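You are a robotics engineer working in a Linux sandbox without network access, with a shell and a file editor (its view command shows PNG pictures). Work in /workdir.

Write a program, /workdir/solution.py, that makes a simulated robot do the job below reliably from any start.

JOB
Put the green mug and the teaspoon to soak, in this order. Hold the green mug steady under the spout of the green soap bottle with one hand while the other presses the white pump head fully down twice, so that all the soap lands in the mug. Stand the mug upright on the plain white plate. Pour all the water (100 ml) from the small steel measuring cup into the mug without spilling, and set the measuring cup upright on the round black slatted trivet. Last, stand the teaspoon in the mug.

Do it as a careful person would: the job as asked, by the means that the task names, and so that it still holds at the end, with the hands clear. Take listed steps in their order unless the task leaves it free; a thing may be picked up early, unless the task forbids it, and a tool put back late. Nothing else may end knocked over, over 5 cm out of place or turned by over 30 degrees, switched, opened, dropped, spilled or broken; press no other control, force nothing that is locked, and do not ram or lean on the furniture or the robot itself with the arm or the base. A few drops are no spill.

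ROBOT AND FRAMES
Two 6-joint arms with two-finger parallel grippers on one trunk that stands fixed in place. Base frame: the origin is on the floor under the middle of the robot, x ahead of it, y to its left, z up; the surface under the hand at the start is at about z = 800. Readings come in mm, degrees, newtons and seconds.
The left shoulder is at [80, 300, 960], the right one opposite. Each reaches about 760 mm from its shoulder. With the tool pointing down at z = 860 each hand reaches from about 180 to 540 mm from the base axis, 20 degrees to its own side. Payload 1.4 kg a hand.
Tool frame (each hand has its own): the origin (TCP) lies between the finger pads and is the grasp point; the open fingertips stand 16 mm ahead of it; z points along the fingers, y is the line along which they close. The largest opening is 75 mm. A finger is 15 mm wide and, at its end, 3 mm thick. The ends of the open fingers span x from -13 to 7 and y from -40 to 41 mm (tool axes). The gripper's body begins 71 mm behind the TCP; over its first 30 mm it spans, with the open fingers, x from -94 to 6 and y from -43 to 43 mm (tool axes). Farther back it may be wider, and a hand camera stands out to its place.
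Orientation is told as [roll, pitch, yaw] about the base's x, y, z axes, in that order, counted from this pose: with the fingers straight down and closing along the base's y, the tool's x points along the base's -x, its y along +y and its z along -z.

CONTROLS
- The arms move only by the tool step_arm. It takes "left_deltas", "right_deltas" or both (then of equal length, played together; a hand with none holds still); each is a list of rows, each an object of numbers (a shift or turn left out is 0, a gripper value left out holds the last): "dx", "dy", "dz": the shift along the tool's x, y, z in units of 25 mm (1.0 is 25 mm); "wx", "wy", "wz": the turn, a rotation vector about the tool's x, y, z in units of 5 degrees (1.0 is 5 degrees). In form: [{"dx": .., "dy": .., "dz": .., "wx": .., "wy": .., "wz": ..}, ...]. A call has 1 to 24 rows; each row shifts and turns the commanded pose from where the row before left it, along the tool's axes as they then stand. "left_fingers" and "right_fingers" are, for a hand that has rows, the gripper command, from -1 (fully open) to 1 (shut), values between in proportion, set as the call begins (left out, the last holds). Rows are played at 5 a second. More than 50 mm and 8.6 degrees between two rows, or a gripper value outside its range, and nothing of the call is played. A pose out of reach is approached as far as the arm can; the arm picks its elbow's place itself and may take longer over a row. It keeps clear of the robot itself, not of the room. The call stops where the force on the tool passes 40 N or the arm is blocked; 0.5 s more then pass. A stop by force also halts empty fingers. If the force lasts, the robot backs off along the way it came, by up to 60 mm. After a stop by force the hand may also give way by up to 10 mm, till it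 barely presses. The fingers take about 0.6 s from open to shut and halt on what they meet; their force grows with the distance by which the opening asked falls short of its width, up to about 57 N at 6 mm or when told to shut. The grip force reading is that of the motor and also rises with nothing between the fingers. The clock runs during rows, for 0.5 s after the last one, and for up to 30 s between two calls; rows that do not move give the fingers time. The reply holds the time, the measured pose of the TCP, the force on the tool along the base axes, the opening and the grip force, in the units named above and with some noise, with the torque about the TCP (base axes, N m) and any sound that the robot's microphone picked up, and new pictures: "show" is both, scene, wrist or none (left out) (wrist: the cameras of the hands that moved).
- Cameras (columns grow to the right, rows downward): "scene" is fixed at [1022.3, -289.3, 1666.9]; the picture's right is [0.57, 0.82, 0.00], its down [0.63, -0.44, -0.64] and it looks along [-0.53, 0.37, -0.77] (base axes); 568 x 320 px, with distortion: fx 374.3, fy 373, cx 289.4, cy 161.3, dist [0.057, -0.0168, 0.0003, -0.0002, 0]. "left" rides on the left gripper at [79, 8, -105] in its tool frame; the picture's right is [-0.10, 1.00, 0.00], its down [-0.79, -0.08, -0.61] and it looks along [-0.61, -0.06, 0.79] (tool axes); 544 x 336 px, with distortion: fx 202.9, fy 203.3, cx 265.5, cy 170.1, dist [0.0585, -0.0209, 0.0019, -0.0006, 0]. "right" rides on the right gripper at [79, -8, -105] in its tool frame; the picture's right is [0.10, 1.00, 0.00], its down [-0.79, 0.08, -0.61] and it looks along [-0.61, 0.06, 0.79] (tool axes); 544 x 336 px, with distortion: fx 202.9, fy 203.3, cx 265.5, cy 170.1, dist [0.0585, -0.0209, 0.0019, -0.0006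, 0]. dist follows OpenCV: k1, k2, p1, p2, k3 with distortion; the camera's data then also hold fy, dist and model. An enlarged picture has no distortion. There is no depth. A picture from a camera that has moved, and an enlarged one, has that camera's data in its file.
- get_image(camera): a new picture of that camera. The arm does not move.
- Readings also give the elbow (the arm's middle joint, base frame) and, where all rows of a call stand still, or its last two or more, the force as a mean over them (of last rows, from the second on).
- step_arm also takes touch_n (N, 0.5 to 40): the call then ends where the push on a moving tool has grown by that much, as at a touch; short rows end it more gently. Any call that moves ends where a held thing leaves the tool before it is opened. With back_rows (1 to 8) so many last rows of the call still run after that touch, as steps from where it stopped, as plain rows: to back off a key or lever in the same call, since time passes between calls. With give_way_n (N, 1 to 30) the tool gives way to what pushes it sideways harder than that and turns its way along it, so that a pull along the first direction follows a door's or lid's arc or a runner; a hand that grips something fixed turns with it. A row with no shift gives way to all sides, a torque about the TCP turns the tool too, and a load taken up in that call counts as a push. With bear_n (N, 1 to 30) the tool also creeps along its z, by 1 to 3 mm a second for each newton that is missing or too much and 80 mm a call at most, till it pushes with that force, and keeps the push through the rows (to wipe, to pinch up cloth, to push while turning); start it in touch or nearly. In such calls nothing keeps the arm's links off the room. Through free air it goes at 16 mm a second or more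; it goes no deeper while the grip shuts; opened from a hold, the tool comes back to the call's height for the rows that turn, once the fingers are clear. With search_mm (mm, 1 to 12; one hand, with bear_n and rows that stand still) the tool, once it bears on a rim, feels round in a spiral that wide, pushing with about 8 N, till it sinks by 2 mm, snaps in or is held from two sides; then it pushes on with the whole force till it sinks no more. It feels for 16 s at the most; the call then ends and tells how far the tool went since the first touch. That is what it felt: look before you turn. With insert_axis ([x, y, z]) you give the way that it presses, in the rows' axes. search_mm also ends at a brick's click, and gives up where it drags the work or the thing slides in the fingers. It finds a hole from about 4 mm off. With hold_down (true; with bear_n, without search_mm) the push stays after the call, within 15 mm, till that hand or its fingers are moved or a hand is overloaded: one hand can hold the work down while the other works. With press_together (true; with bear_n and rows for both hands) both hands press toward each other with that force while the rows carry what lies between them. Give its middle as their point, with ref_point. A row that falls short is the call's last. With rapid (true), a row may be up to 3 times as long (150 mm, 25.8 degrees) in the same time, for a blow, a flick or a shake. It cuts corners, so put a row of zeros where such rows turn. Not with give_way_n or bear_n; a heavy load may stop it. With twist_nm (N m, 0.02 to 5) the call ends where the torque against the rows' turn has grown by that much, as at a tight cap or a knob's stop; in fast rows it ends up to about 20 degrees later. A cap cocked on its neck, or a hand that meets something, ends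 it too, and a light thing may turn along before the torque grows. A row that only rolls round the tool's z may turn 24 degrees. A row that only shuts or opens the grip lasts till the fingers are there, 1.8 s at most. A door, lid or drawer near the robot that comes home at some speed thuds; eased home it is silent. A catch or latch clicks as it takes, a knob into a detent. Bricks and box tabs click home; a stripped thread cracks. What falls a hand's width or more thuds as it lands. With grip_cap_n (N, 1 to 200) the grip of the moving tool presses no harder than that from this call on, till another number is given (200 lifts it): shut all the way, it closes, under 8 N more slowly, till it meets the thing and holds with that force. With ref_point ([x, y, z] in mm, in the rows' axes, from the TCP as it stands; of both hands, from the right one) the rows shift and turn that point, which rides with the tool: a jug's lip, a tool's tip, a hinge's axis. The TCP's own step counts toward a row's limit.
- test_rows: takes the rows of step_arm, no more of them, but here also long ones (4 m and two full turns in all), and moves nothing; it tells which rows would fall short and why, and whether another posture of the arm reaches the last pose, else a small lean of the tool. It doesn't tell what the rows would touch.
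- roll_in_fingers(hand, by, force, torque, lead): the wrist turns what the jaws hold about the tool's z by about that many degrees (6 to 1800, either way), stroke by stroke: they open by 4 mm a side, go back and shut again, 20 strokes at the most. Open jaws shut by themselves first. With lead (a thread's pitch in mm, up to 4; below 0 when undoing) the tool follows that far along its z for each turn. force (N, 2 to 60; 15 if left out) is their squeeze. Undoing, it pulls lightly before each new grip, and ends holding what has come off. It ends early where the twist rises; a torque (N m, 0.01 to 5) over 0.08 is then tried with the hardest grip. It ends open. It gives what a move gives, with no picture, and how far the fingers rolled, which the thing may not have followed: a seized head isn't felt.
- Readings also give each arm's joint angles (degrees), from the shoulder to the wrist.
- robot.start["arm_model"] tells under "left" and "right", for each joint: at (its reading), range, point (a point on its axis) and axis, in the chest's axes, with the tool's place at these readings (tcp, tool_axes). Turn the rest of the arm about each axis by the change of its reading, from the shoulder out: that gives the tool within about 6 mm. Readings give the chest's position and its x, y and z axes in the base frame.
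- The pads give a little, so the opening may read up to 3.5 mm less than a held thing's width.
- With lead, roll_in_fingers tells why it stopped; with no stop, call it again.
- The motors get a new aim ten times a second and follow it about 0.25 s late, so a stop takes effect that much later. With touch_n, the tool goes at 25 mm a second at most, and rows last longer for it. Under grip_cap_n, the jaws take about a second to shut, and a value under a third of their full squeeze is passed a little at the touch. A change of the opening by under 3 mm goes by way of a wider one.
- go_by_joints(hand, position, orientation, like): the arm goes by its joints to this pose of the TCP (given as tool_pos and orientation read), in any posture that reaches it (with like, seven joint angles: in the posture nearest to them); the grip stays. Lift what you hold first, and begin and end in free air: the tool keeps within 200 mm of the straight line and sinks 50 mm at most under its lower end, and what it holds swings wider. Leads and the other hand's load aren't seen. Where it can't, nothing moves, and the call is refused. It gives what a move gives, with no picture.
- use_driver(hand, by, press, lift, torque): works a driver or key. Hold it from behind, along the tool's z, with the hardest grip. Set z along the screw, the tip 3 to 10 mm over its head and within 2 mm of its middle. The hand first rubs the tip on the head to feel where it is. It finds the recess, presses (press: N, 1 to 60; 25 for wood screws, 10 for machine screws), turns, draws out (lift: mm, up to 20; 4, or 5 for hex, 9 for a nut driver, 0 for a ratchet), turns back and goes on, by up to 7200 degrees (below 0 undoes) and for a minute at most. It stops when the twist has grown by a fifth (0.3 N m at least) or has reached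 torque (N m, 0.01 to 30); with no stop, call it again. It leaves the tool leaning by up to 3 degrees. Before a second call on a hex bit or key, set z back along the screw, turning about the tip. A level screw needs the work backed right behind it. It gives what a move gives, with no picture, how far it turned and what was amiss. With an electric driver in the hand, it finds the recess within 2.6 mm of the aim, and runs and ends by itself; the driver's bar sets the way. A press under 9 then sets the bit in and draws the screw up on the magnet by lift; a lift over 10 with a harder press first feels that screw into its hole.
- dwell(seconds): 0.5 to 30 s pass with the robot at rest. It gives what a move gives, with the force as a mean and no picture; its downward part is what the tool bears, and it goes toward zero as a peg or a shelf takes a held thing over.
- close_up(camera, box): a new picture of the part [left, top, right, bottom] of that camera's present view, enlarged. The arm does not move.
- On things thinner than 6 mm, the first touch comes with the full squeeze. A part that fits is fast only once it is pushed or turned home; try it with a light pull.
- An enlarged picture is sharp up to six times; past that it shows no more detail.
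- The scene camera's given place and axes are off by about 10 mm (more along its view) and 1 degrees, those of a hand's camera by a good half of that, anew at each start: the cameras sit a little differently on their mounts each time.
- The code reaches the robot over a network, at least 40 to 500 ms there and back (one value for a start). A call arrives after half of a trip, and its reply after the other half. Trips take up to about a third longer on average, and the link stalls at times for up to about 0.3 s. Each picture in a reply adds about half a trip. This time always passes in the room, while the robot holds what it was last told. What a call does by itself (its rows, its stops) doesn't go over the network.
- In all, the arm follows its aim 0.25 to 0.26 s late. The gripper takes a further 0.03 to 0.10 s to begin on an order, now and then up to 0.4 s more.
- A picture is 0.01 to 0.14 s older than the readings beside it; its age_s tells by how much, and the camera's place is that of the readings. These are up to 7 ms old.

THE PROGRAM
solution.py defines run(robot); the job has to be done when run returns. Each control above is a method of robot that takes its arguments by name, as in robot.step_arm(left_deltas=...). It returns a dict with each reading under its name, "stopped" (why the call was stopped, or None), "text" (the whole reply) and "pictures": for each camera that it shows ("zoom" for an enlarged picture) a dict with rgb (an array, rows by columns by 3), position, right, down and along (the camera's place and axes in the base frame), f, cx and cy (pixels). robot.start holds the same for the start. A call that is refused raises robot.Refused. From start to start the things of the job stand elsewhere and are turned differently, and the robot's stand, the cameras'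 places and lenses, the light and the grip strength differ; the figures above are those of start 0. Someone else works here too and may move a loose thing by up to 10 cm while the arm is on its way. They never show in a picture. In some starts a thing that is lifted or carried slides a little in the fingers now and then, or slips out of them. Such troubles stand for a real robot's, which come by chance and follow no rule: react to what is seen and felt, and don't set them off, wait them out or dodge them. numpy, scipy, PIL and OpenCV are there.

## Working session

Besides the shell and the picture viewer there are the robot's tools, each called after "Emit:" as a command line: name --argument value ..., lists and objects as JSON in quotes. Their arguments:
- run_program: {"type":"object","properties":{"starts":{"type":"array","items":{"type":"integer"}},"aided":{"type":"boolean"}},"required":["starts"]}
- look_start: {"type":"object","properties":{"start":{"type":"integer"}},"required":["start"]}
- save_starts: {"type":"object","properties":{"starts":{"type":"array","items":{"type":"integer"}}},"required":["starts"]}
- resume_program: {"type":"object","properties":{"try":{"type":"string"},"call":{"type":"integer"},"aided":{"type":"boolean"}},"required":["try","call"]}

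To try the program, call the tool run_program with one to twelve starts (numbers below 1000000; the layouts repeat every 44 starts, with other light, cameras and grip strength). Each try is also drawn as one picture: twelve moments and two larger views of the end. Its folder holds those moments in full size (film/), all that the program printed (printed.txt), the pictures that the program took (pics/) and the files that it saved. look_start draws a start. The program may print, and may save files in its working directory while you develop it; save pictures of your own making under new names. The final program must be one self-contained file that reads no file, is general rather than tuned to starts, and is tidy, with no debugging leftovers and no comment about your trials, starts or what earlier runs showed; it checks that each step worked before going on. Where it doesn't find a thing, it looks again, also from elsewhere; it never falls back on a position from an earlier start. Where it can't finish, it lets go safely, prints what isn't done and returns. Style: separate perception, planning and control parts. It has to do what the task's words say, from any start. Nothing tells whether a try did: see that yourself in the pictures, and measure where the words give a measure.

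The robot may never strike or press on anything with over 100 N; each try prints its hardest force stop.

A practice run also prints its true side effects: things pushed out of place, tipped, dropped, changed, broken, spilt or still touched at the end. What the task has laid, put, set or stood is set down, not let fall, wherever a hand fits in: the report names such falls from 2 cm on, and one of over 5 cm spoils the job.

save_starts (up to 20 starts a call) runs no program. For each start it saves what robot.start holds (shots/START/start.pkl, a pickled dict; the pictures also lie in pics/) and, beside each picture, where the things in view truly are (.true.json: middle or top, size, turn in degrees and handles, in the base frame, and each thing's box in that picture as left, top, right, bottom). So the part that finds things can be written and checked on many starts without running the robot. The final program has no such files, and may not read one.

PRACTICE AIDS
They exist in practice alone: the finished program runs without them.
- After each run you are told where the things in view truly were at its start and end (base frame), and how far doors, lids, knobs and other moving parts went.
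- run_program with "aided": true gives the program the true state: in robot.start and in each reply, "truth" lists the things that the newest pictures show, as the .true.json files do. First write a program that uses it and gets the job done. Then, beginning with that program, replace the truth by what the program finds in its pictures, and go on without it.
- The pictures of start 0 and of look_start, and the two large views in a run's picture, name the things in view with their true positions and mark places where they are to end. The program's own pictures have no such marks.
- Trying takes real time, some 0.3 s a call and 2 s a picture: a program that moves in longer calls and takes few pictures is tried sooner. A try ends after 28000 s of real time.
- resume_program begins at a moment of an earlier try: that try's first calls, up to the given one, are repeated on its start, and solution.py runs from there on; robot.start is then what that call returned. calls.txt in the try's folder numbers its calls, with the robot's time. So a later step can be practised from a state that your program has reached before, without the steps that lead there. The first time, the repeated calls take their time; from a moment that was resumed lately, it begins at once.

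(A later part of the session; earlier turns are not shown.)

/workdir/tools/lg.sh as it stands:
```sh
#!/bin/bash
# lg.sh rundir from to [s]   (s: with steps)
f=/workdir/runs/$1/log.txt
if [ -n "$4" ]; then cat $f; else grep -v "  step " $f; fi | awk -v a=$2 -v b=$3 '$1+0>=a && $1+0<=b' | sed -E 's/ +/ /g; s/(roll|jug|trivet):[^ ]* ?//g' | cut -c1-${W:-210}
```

View /workdir/view/g.png

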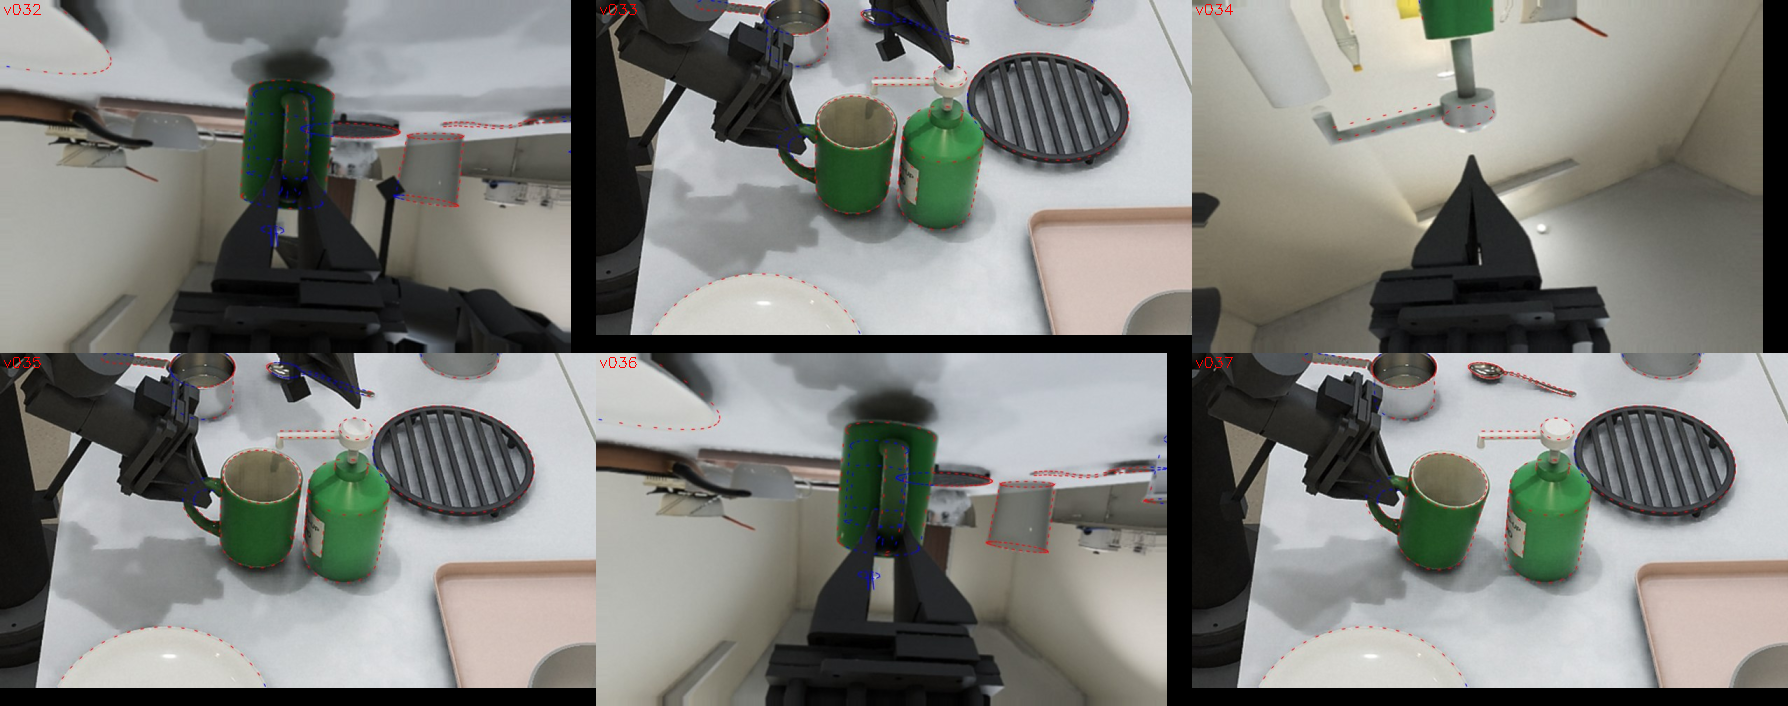

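```bash
cd /workdir; show(){ for t in $(grep TROUBLE runs/$1/log.txt | grep -E "$2" | awk '{print $1}' | head -$3); do echo "--- $1 $t"; W=175 tools/lg.sh $1 $(python3 -c "print($t-$4)") $(python3 -c "print($t+0.1)") s | grep -v -E " view |settled"; done; }; show 033_start4 "left the" 2 9; show 034_start35 "no longer" 1 14; show 034_start22 "spoon" 1 16;  show 034_start30 "spoon" 1 16; show 034_start42 "." 3 8
```

```text
--- 033_start4 581.7
 573.2 step r 2 [382.9 26.3 825.4] w 26.0 F [-0.1 -1.3 1.6] 
 575.0 step r 5 [380.9 24.6 816.1] w 26.0 F [2.9 2.3 4.7] 
 577.1 step r 6 [381.2 25.1 816.1] w 7.3 F [1.7 2.4 4.4] 
 579.1 step r 6 [382.1 25.6 820.2] w 7.3 F [-0.2 -1.1 -0.9] 
 581.7 step r 8 [382.7 25.6 862.3] w 0.0 F [-0.2 0.1 0.2] stopped in row 8 (right hand): the held thing left the tool; the commanded pose is now the measured one
 581.7 TROUBLE the right arm was stopped: stopped in row 8 (right hand): the held thing left the tool; the commanded pose is now the measured one
 581.7 RECOVER 113
--- 033_start4 649.4
 640.6 step r 2 [381. 25.4 824.7] w 26.0 F [-2.9 -2.9 0.4] 
 642.5 step r 6 [379.9 25.8 816.3] w 26.0 F [0.1 0.3 2.6] 
 644.7 step r 6 [381.1 26. 815.9] w 7.0 F [-2.4 -3.5 2.5] 
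 646.7 step r 6 [382. 26.7 822.6] w 7.0 F [ 2.7 4.4 -1. ] 
 649.4 step r 8 [381.2 24.6 863.5] w 0.0 F [0.1 0.4 0.1] stopped in row 8 (right hand): the held thing left the tool; the commanded pose is now the measured one
 649.4 TROUBLE the right arm was stopped: stopped in row 8 (right hand): the held thing left the tool; the commanded pose is now the measured one
 649.4 RECOVER 122
--- 034_start35 687.8
 674.0 check right {'spoon': True} | spoon err[2 4 0] y0 tilt 0/0
 676.6 step r 6 [360.5 52.8 832.8] w 25.9 F [1.1 1.7 2.3] 
 677.7 check right {'spoon': True} | spoon err[1 4 0] y0 tilt 0/0
 679.6 step r 2 [360.1 52.9 831.4] w 25.9 F [ 0.8 -1.1 1.5] 
 681.2 step r 5 [357.8 51.4 823.6] w 25.9 F [0.8 0.8 5.3] 
 683.7 step r 6 [358.3 51.9 823.5] w 7.3 F [-1.1 -1.6 3.3] 
 685.5 step r 6 [359.9 52.7 827.7] w 7.3 F [2.3 3.6 0. ] 
 687.8 step r 8 [360.2 51. 871. ] w 0.0 F [ 4. 4.4 -1.3] 
 687.8 TROUBLE the spoon is no longer in the fingers
 687.8 RECOVER 141
--- 034_start22 529.1
 516.9 step l 15 [624.3 100.8 995.5] w 7.3 F [ 7.1 -3.4 1.3] 
 520.6 step l 15 [ 577.2 -53.7 1137.2] w 7.3 F [ 6.4 -4.6 3.5] 
 523.6 step l 11 [ 462.6 -189.4 1083.4] w 7.3 F [-0.2 0.4 0.6] 
 524.8 check left {'mug': None} | mug err[ 2 1 -1] y0 tilt 0/0
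 527.9 step l 7 [ 381.2 -236.4 1055.2] w 7.3 F [ 1.4 -5.6 0.3] 
 527.9 BROUGHT spoon Station ('mug', 'plate') 32 0.7
 529.1 check left {'spoon': True, 'mug': None} | spoon err[ 1 0 -1] y3 tilt 81/82 | mug err[ 2 1 -1] y0 tilt 0/0
 529.1 TROUBLE the spoon needs another way
--- 034_start30 483.7
 471.3 step r 16 [ 433.9 -433.6 1054.4] w 7.0 F [ 0.1 0.7 -2.9] 
 472.5 check right {'mug': None} | mug err[-2 2 -1] y0 tilt 0/0
 476.0 step r 8 [ 353.3 -464.9 1029.7] w 7.0 F [ 2.4 -2.6 0.8] 
 476.0 BROUGHT spoon Station ('mug', 'plate') 36 1.1
 477.2 check right {'spoon': True, 'mug': None} | spoon err[ 0 1 -2] y-6 tilt 77/81 | mug err[-2 2 -1] y0 tilt 0/0
 480.0 step r 6 [ 352.2 -469.2 1022.5] w 7.0 F [0.4 0.6 2.5] 
 481.5 step r 4 [ 351.1 -470.2 1025.5] w 7.0 F [ 0.8 1.4 -4. ] 
 482.5 step r 2 [ 350.7 -470.5 1026.5] w 7.0 F [ 1.3 1.1 -3.4] 
 483.7 check right {'spoon': True, 'mug': None} | spoon err[-4 1 -7] y-5 tilt 70/83 | mug err[-2 2 -1] y0 tilt 0/0
 483.7 TROUBLE the spoon needs another way
--- 034_start42 431.3
 424.4 step r 8 [ 642.7 -197. 982.8] w 18.0 F [-10. -1. -4.7] 
 425.6 check right {'mug': True} | mug err[-3 -4 0] y0 tilt 0/0
 430.1 step r 9 [ 694.4 -269.9 950.8] w 18.0 F [ 5.7 0.7 -0.8] 
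 430.1 BROUGHT cup PourStation ('mug',) 599 1.5
 431.3 check right {'cup': True, 'mug': True} | cup err[-2 -4 -1] y0 tilt 0/0 | mug err[-3 -4 0] y0 tilt 0/0
 431.3 TROUBLE the right arm does not reach
 431.3 RECOVER 77
--- 034_start42 440.8
 435.2 step l 6 [ 228. 430. 1130.4] w 20.2 F [0.8 0.1 1.4] 
 435.2 route right 2 m26 gaps [8.1 9. ] to [-4. 63.2 24.7 46.4 2.1 2.9]
 437.8 step r 6 [ 693.5 -319.6 958.9] w 18.0 F [-2.2 0.6 -3.2] 
 439.5 step r 5 [ 694.5 -340. 944.1] w 18.0 F [ 1.4 0.3 -1.5] 
 439.5 BROUGHT cup PourStation ('mug',) 225 2.3
 440.8 check right {'cup': True, 'mug': True} | cup err[-2 -4 0] y0 tilt 1/2 | mug err[-3 -5 -1] y0 tilt 0/0
 440.8 TROUBLE the right arm does not reach
 440.8 RECOVER 79
 440.8 route right 2 m26 gaps [7.5 9. ] to [ 3.3 61.8 27.9 44. -2.9 -2.1]
--- 034_start42 456.9
 451.6 step r 7 [ 698.2 -267.9 951.6] w 18.0 F [ 3.6 -0.2 -1.3] 
 453.5 step r 4 [ 699. -266.6 960. ] w 18.0 F [-5.4 -1. -3.7] 
 455.4 step r 5 [ 695.6 -266.1 943.2] w 18.0 F [-6.2 -1.2 -3. ] 
 456.9 step r 4 [ 697.3 -267. 942.9] w 18.0 F [ 1.3 -0.2 0.7] 
 456.9 TROUBLE something holds the right hand up
 456.9 RECOVER 81
 456.9 route right 2 m26 gaps [20.1 9. ] to [ 3.4 61.5 28.8 43.5 -2.3 -1.7]
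```

```bash
cd /workdir && wc -l src/*.py && cat src/e_job.py
```

```text
   211 src/a_geometry.py
    93 src/a_models.py
   697 src/b_perception.py
   583 src/c_planning.py
   203 src/d_control.py
   522 src/e_job.py
  2309 total
from d_control import *  # dev-only

# ======================================================================================
# THE JOB
# ======================================================================================

NEEDED = ("bottle", "trivet", "mug", "plate", "cup", "spoon")
EMPTY_WEIGHT, WATER_WEIGHT = {"mug": 3.15, "cup": 0.8, "spoon": 0.2}, 1.0
SETTLING = {"mug": (2.5, 2.5, 1.5, 0.5, 0.5, 3.0), "cup": (2.5, 2.5, 1.5, 0.5, 0.5, 3.0), "spoon": (5.0, 9.0, 0.3, 0.5, 0.5, 7.0)}
CENTRE_OF_MASS = {"mug": (4.0, 0.0, 45.0), "cup": (12.0, 0.0, 25.0), "spoon": (30.0, 0.0, 8.0)}


class Scout:
    """Moves the hands' cameras about to find the things and to keep track of them."""

    def __init__(self, robot, arms):
        self.robot, self.belief = robot, Belief(robot.start)
        self.sight = Sight(robot, self.belief)
        self.planner = Planner(self.belief, self.sight.table)
        self.mover = Mover(arms, self.planner)
        self.sure, self.last_place = set(), {}
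        self.first_views = [View(side, [robot.start["pictures"][side]]) for side in SIDES]
        for view in self.first_views:
            self.sight.see_fingers(view)

    def leave_start(self):
        """Get both hands clear of the tall things that may stand right beside them."""
        for view in [self.sight.overview()] + self.first_views:
            self.sight.track_all(view)
            self.sight.find_missing(view, ("bottle", "mug", "roll", "trivet"))
        for side in SIDES:
            self.mover.arms[side].fingers(NARROW)
            self.mover.rise(side, CLEAR_HEIGHT)
        self.mover.floor = TABLE_Z + 235.0
        for side in SIDES:
            self.mover.park(side)

    def observe(self, view, names=Sight.ORDER, steady=()):
        """Take in a view. What a hand's camera has seen is sure; what is gone from its place is not."""
        verdicts = self.sight.track_all(view, names, steady)
        for name, verdict in verdicts.items():
            if verdict is False or name in self.sight.turn_votes:
                self.sure.discard(name)
            elif verdict and view.camera != "scene":
                self.sure.add(name)
        return verdicts

    def survey(self):
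        """Find the things and map the table, from the scene camera and from above with each hand."""
        sight, mover = self.sight, self.mover
        overview = sight.overview()
        sight.find_missing(overview, Sight.ORDER[:-1])
        sight.map_table(overview)
        sight.find_missing(overview, ("spoon",))
        mover.floor = TABLE_Z + 235.0
        for side in SIDES:
            for joints in SURVEY[side]:
                if mover.go(side, joints):
                    view = sight.hand_view(side)
                    self.observe(view)
                    sight.find_missing(view, NEEDED + ("roll",))
            mover.park(side)
        mover.floor = TABLE_Z
        sight.map_table(overview)

    def look_at(self, point, earlier):
        """A view of a point from a free hand, from a new direction if possible."""
        options = [(cost, side, joints) for side in SIDES if self.mover.held(side) is None
                   for cost, joints in viewpoints(self.planner.space(side, other_arm=False), self.belief, point, earlier)]
        for _, side, joints in sorted(options, key=lambda option: option[0]):
            if self.mover.held(other_side(side)) is None:
                self.mover.park(other_side(side))
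            if self.mover.go(side, joints):
                earlier.append(self.belief.camera(side)[:3, 3])
                return self.sight.hand_view(side)
        return None

    def places_to_search(self, name):
        spots = self.sight.table.spots()
        guess = self.last_place.get(name, np.array([520.0, 0.0, TABLE_Z]))
        return [np.r_[spots[i], TABLE_Z] for i in peaks(spots, -length(spots - guess[:2]), 170.0, 8)]

    def lose(self, name, decoy=False):
        """Forget where a thing was; with decoy, something else was taken for it."""
        self.last_place[name] = self.belief.pose(name)[:3, 3]
        if decoy:
            self.sight.decoys[name].append(self.last_place[name])
        self.belief.forget(name)
        self.sight.turn_votes.pop(name, None)
        self.sure.discard(name)

    def locate(self, name):
        """Make sure of where a thing stands and how it is turned, looking from elsewhere if need be."""
        belief, earlier, searched, doubts = self.belief, [], 0, 0
        for _ in range(24):
            if name in self.sure or name in belief.holder:
                return
            if searched == 8:
                self.sight.decoys[name].clear()
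            if name not in belief.anchor and searched % 4 == 0:
                for side in SIDES:
                    if self.mover.held(side) is None:
                        self.mover.park(side)
                self.sight.find_missing(self.sight.overview(), (name,))
            if name in belief.anchor:
                point = belief.pose(name)[:3, 3]
            else:
                places = self.places_to_search(name)
                point, searched = places[searched % len(places)], searched + 1
            view = self.look_at(point, earlier)
            if view is not None:
                self.sight.find_missing(view, (name,))
                verdict = self.observe(view).get(name, True)
                doubts = 0 if verdict else doubts + 1
                if verdict is False or doubts > 2:
                    self.lose(name, decoy=True)
                    doubts = 0
        raise GiveUp(f"the {name} was not found")

    def spoon_stands(self):
        """Look for the spoon in the mug, from afar and then from near by."""
        mouth, earlier = carry(self.belief.pose("mug"), MUG_HEIGHT * UP), []
        for attempt in range(3):
            view = self.look_at(mouth, earlier) if attempt else self.sight.scene_view(mouth, 130.0)
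            if view is not None and self.observe(view).get("mug") and self.sight.spoon_stands(view):
                return True
        return False

    def check(self, side, names):
        """Look at things with a hand's camera and with the scene camera; complain if one is not where it was.

        Returns the verdicts of the hand's camera.
        """
        belief = self.belief
        before = {name: belief.pose(name) for name in names if name not in belief.holder}
        near = self.observe(self.sight.hand_view(side))
        middle = np.mean([belief.pose(name)[:3, 3] for name in names], 0) + 40.0 * UP
        afar = self.observe(self.sight.scene_view(middle, 170.0), steady=[name for name in near if near[name] and name not in belief.holder])
        for name, pose in before.items():
            if not near[name] and (afar[name] is False or near[name] is False and not afar[name]):
                self.lose(name)
                raise Trouble(f"the {name} is gone from its place")
            change = untwist(inverse(pose) @ belief.pose(name))
            if length(change[:2]) > 15.0 or name in self.sight.turn_votes or abs(change[5]) > 12.0 and len(MARKS[name][1]):
                raise Trouble(f"the {name} has been moved")
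        return {name: near[name] for name in names}


@dataclass
class Step:
    """One step of the job: what it is, the thing in hand, what else it needs, its station and its action."""
    text: str
    thing: str
    needs: str
    station: callable
    action: callable


class Job:
    PATIENCE = 8

    def __init__(self, scout):
        self.scout, self.belief, self.sight = scout, scout.belief, scout.sight
        self.planner, self.mover, self.arms = scout.planner, scout.mover, scout.mover.arms
        self.side, self.grasp, self.taken_at, self.finished = None, None, None, []
        self.strokes, self.weight = 0, dict(EMPTY_WEIGHT, cup=EMPTY_WEIGHT["cup"] + WATER_WEIGHT)
        self.steps = [
            Step("soap in the mug", "mug", "bottle", lambda: SoapStation(self.planner), self.pump_soap),
            Step("mug on the plate", "mug", "plate", lambda: seat_station(self.belief, "mug", "plate"), self.set_down),
            Step("water in the mug", "cup", "mug", lambda: PourStation(self.belief), self.pour),
            Step("measuring cup on the trivet", "cup", "trivet", lambda: seat_station(self.belief, "cup", "trivet"), self.set_down),
            Step("teaspoon in the mug", "spoon", "mug", lambda: spoon_station(self.belief), self.stand_spoon),
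        ]

    # ---- The order of things ----

    def run(self):
        troubles = 0
        while self.steps:
            try:
                if troubles:
                    self.recover()
                self.do_step()
                self.review()
                troubles = 0
            except Trouble as trouble:
                print(f"{self.steps[0].text}: {trouble}")
                self.planner.letdowns[self.side, self.grasp] += 0.5
                troubles += 1
                if troubles > self.PATIENCE:
                    raise GiveUp(str(trouble)) from trouble

    def do_step(self):
        """Do the next step, taking its thing up, or laying it down to take it in a better way, as needed."""
        step, name = self.steps[0], self.steps[0].thing
        ahead = [later for later in self.steps if later.thing == name]
        for side in SIDES:
            if self.mover.held(side) not in (None, name):
                self.put_away(side)
        for _ in range(8):
            for needed in [name] + [later.needs for later in ahead]:
                self.scout.locate(needed)
            stations = [later.station() for later in ahead]
            if name not in self.belief.holder:
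                self.take(name, stations)
                continue
            side = self.belief.holder[name]
            station, costs = self.planner.next_station(name, stations, side, self.present_grasp(name))
            way = self.bring(side, station, costs, (step.needs,) if station is stations[0] else ())
            if way is None:
                self.put_away(side)
                self.planner.letdowns[side, self.grasp] += 3.0
                raise Trouble(f"the {name} cannot be brought to its place")
            if station is stations[0]:
                step.action(side, step.station, way)
                self.finished.append(self.steps.pop(0))
                return
            self.set_down(side, lambda: station, way)
        raise Trouble(f"no hold on the {name} serves")

    def seated(self, name, support):
        offset = (self.belief.pose(name) - self.belief.pose(support))[:2, 3]
        return length(offset) < SOLIDS[support].drums[0][0] - 45.0

    def review(self):
        """Take a step up again if its thing no longer stands on its support."""
        if not self.steps:
            self.scout.observe(self.sight.overview())
        for step in [step for step in self.finished if step.needs in PROFILES]:
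            if {step.thing, step.needs} <= self.belief.anchor.keys() and not self.seated(step.thing, step.needs):
                self.finished.remove(step)
                self.steps.insert(0, step)
                raise Trouble(f"the {step.thing} has left the {step.needs}")

    def recover(self):
        """Find out what the hands still hold and get the empty ones clear."""
        for side, arm in self.arms.items():
            name = self.mover.held(side)
            if name is not None and not self.has_grip(side):
                self.scout.lose(name)
                arm.load = 0.0
            if self.mover.held(side) is None:
                if arm.opening < NARROW - 2.0:
                    arm.fingers(NARROW)
                self.mover.rise(side, min(self.belief.tool(side)[2, 3] + HOVER, 1020.0))
        self.review()

    def wind_up(self):
        """Set down whatever is still held and clear the hands."""
        for side in SIDES:
            name = self.mover.held(side)
            try:
                if name is not None and self.has_grip(side):
                    self.put_away(side)
                self.mover.park(side)
            except Trouble as trouble:
                print(f"clearing the {side} hand: {trouble}")

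    # ---- Taking, bringing and setting down ----

    def hold(self, name):
        return inverse(self.belief.local(name))

    def present_grasp(self, name):
        return replace(self.grasp, hold=self.hold(name))

    def tool_for(self, station, pose):
        """The tool's pose that brings the held thing to a pose on its way at a station."""
        return pose @ station.holds(self.present_grasp(station.name))[0]

    def has_grip(self, side):
        return self.grasp.widths[0] <= self.arms[side].opening <= self.grasp.widths[1]

    def check_grip(self, side):
        if not self.has_grip(side):
            raise Trouble(f"the {self.mover.held(side)} is no longer in the fingers")

    def reach_over(self, name, stations):
        """Bring an open hand over a thing. Returns the hand, the grasp and the tool's pose for it in the thing's frame."""
        for side, grasp, tool in self.planner.picks(name, stations)[:8]:
            relative = inverse(self.belief.pose(name)) @ tool
            self.mover.park(other_side(side))
            if abs(self.arms[side].opening - grasp.opening) > 3.0:
                self.arms[side].fingers(grasp.opening)
            if self.mover.go_to(side, raised(tool, HOVER), lambda: self.scout.check(side, (name,))):
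                return side, grasp, relative
        self.scout.sure.discard(name)
        raise Trouble(f"no hand gets at the {name}")

    def take(self, name, stations):
        belief, mover = self.belief, self.mover
        side, self.grasp, relative = self.reach_over(name, stations)
        self.side, arm, lowest = side, self.arms[side], 9.0 if name == "spoon" else 0.0
        if self.scout.check(side, (name,))[name] is False:
            self.scout.lose(name, decoy=True)
            raise Trouble(f"this is not the {name}")
        for height in (HOVER - 8.0, lowest):
            mover.aim(side, raised(belief.pose(name) @ relative, height))
            self.scout.check(side, (name,))
        mover.aim(side, raised(belief.pose(name) @ relative, lowest))
        if name == "spoon":
            arm.load_point = FINGERTIP
            mover.glide(side, belief.pose(name) @ relative, 0.2, load=-1.8)
        arm.fingers(0.0)
        if not self.has_grip(side):
            arm.fingers(self.grasp.opening)
            mover.glide(side, raised(mover.goal(side), HOVER), load=0.0)
            self.scout.sure.discard(name)
            raise Trouble(f"the fingers missed the {name}")
        off = untwist(inverse(relative) @ inverse(belief.pose(name)) @ belief.tool(side))
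        hold = self.grasp.meant @ twist(off * [1, 0, 1, 0, 1, 0] * (name != "spoon"))
        belief.hold(name, side, inverse(hold), [3.0, 2.0, 3.0, 3.0, 3.0, 4.0])
        self.lift(side, name)

    def lift(self, side, name):
        mover, start = self.mover, self.mover.goal(side)
        self.taken_at = start
        if name != "spoon":
            self.arms[side].load_point = carry(self.belief.local(name), CENTRE_OF_MASS[name])
        mover.glide(side, raised(start, 4.0), 0.2, load=self.weight[name])
        mover.glide(side, raised(start, mover.headroom(side, start)), 0.3)
        self.check_grip(side)
        if name == "spoon":
            views = [self.sight.hand_view(side), self.sight.scene_view(self.belief.pose(name)[:3, 3], 150.0)]
            self.sight.choose_hold(views, name, spoon_holds(self.grasp, self.arms[side].opening), [4.0, 1.5, 4.0, 6.0, 7.0, 6.0])
        self.scout.check(side, (name,))

    def bring(self, side, station, costs, watched=()):
        """Carry the held thing to the start of one of a station's ways, and tell which, if any."""
        self.mover.park(other_side(side))
        watch = (lambda: self.scout.check(side, watched)) if watched else None
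        for way in np.argsort(costs)[:6]:
            if np.isfinite(costs[way]) and self.mover.go_to(side, self.tool_for(station, station.paths[way, 0]), watch):
                self.check_grip(side)
                return way
        return None

    def confirm(self, side, station, way, names):
        """Look at the held thing, which is named first, and at others; make sure that the way still works."""
        self.scout.check(side, names)
        if not self.planner.works(station().only(way), side, self.present_grasp(names[0])):
            raise Trouble(f"the {names[0]} needs another way")

    def put_away(self, side):
        """Lay the held thing on bare table, or else where it was taken."""
        name = self.mover.held(side)
        space = self.planner.space(side, other_arm=False)
        origin = Station(name, descents(self.taken_at[None] @ inverse(self.grasp.meant)), np.zeros(1))
        for place in (spare_station(self.belief, space, name), origin):
            way = self.bring(side, place, place.rate(space, self.present_grasp(name)))
            if way is not None:
                return self.set_down(side, lambda: place, way)
        raise Trouble(f"there is no place for the {name}")

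    def set_down(self, side, station, way):
        belief, mover, arm = self.belief, self.mover, self.arms[side]
        name, supports = station().name, station().meets
        self.confirm(side, station, way, (name,) + supports)
        mover.aim(side, self.tool_for(station(), raised(station().paths[way, -1], 30.0)))
        self.scout.check(side, (name,) + supports)
        seat, (landing, resting) = station().paths[way, -1], station().holds(self.present_grasp(name))
        if name == "spoon":
            mover.glide(side, raised(seat, 4.0) @ resting, 0.2)
        else:
            mover.aim(side, raised(seat, 8.0) @ landing, 0.3)
            down = [between(mover.goal(side), seat @ landing, 4), between(seat @ landing, raised(seat, -3.0) @ resting, 4)]
            mover.sweep(side, np.concatenate(down), 0.1, load=-1.0)
        self.check_grip(side)
        righted, level = self.hold(name) @ inverse(resting), seat[2, 3] if supports else TABLE_Z
        belief.define(name, lambda x: stood_up(belief.pose(name, x) @ righted, level), SETTLING[name])
        mover.glide(side, mover.goal(side), load=0.0)
        arm.fingers(self.grasp.opening)
        mover.glide(side, raised(mover.goal(side), HOVER + 3.0))
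        self.scout.sure.discard(name)
        self.scout.observe(self.sight.hand_view(side))
        for support in supports:
            self.scout.locate(name)
            self.scout.locate(support)
            if not self.seated(name, support):
                raise Trouble(f"the {name} is not on the {support}")

    # ---- Soap ----

    def hold_under_nozzle(self, side, station, way):
        self.confirm(side, station, way, ("mug", "bottle"))
        self.mover.aim(side, soap_paths(self.belief)[0][way, -1] @ self.hold("mug"), 0.3)

    def pump_soap(self, side, station, way):
        presser = other_side(side)
        self.hold_under_nozzle(side, station, way)
        self.scout.check(side, ("mug", "bottle"))
        presses = self.reach_pump(presser, station())
        press = next(presses)
        while self.strokes < 2:
            for height in (20.0, 9.0):
                self.scout.check(presser, ("mug", "bottle"))
                self.mover.aim(presser, raised(press_paths(self.belief)[0][press, 1], height), 0.3)
            self.catch_the_stream(side, station, way)
            path = press_paths(self.belief)[0][press]
            if self.arms[presser].can_stroke(self.mover.space(presser).joints(path[-1])):
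                self.press_pump(presser, path)
            else:
                press = next(presses)
        self.sight.rest(3.0)
        self.mover.park(presser)
        before, under = soap_paths(self.belief)[0][way]
        self.mover.glide(side, before @ inverse(under) @ self.mover.goal(side), 0.3)

    def reach_pump(self, side, station):
        """Bring shut fingers over the pump head, in one way after another that leaves room for the other arm."""
        holder, presses = other_side(side), station.presses[side]
        beside = holder_beads(self.planner.space(holder), self.arms[holder].goal, self.present_grasp("mug"))
        costs = np.array([press.cost_beside(*beside) for press in presses])
        self.arms[side].fingers(0.0, 20.0)
        for i in np.argsort(costs)[:min(np.isfinite(costs).sum(), 6)]:
            if self.mover.go_to(side, press_paths(self.belief)[0][presses[i].way, 0]):
                yield presses[i].way
        raise Trouble("the free hand does not get at the pump")

    def catch_the_stream(self, side, station, way):
        """Make sure that the nozzle is well inside the mouth of the mug."""
        for _ in range(3):
            self.scout.check(side, ("mug", "bottle"))
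            self.check_grip(side)
            mouths = carry(np.array([self.belief.pose("mug"), soap_paths(self.belief)[0][way, -1]]), MUG_HEIGHT * UP)
            if length((mouths[0] - mouths[1]) * [1.0, 1.0, 0.5]) < 5.0:
                return
            self.hold_under_nozzle(side, station, way)
        raise Trouble("the mug does not stay under the nozzle")

    def on_pump(self, side, touch):
        """Whether the head bears the fingertips, whose command lies below it."""
        off = carry(self.belief.tool(side), FINGERTIP) - carry(touch, FINGERTIP)
        return abs(off[2]) < 10.0 and length(off[:2]) < 13.0

    def press_pump(self, side, path):
        arm, (above, touch, _) = self.arms[side], path
        arm.load_point = FINGERTIP
        self.mover.glide(side, raised(touch, -1.0), 0.1)
        self.mover.glide(side, raised(touch, -2.0), 0.2, load=-17.0 / arm.softness())
        borne = self.on_pump(side, touch)
        if borne:
            self.strokes += 1
            arm.stroke(self.mover.space(side).joints(raised(self.belief.tool(side), -PUMP_STROKE)))
            if not self.on_pump(side, touch):
                print("the fingers left the pump head during a stroke")
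        self.mover.glide(side, touch, 0.3, load=0.0)
        self.mover.glide(side, above, 0.3)
        if not borne:
            raise Trouble("the fingers missed the pump head")

    # ---- Water ----

    def pour(self, side, station, way):
        belief, mover = self.belief, self.mover

        def tipping(first, last):
            return pouring(belief.pose("mug"), np.linspace(first, last, 20), *PourStation.WAYS[way]) @ self.hold("cup")

        self.confirm(side, station, way, ("cup", "mug"))
        mover.aim(side, raised(tipping(0.0, 0.0)[0], 10.0))
        self.scout.check(side, ("cup", "mug"))
        mover.sweep(side, tipping(0.0, 22.0))
        self.arms[side].settle()
        self.scout.check(side, ("cup", "mug"))
        mover.aim(side, tipping(22.0, 22.0)[0])
        self.check_grip(side)
        mover.sweep(side, tipping(22.0, PourStation.LAST_ANGLE), 1.0, EMPTY_WEIGHT["cup"])
        self.sight.rest(2.0)
        self.scout.observe(self.sight.hand_view(side), ("cup",))
        emptied = lean_of(belief.pose("cup")) > 92.0
        self.sight.rest(2.0)
        mover.sweep(side, np.concatenate([tipping(PourStation.LAST_ANGLE, 0.0), raised(tipping(0.0, 0.0)[:1], 20.0)]), 0.8)
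        if not emptied:
            raise Trouble("the cup did not tip far enough")
        self.weight.update(cup=EMPTY_WEIGHT["cup"], mug=EMPTY_WEIGHT["mug"] + WATER_WEIGHT)

    # ---- Spoon ----

    def lower_spoon(self, side, station, way):
        self.confirm(side, station, way, ("spoon", "mug"))
        self.mover.aim(side, raised(station().paths[way, 0], -8.0) @ self.hold("spoon"))
        self.confirm(side, station, way, ("spoon", "mug"))
        above, mouth, inside = station().paths[way] @ self.hold("spoon")
        self.mover.aim(side, raised(above, -10.0))
        self.mover.aim(side, mouth, 0.3)
        self.mover.glide(side, inside, 0.2)

    def stand_spoon(self, side, station, way):
        mover, above = self.mover, self.mover.goal(side)
        try:
            self.lower_spoon(side, station, way)
        except Trouble:
            if self.has_grip(side):
                mover.glide(side, above)
                raise
        self.arms[side].fingers(self.grasp.opening)
        self.scout.lose("spoon")
        mover.back_off(side)
        mover.park(side)
        if not self.scout.spoon_stands():
            raise Trouble("the spoon is not seen in the mug")


def run(robot):
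    arms = {side: Arm(robot, side) for side in SIDES}
    scout = Scout(robot, arms)
    job = Job(scout)
    try:
        scout.leave_start()
        scout = Scout(robot, arms)
        scout.sight.rest(0.5)
        job = Job(scout)
        scout.survey()
        for name in NEEDED:
            with suppress(GiveUp):
                scout.locate(name)
        job.run()
    except (Trouble, GiveUp, robot.Refused) as reason:
        print(f"Giving up: {reason}")
    job.wind_up()
    print("Not done: " + ", ".join(step.text for step in job.steps) if job.steps else "All done.")
```

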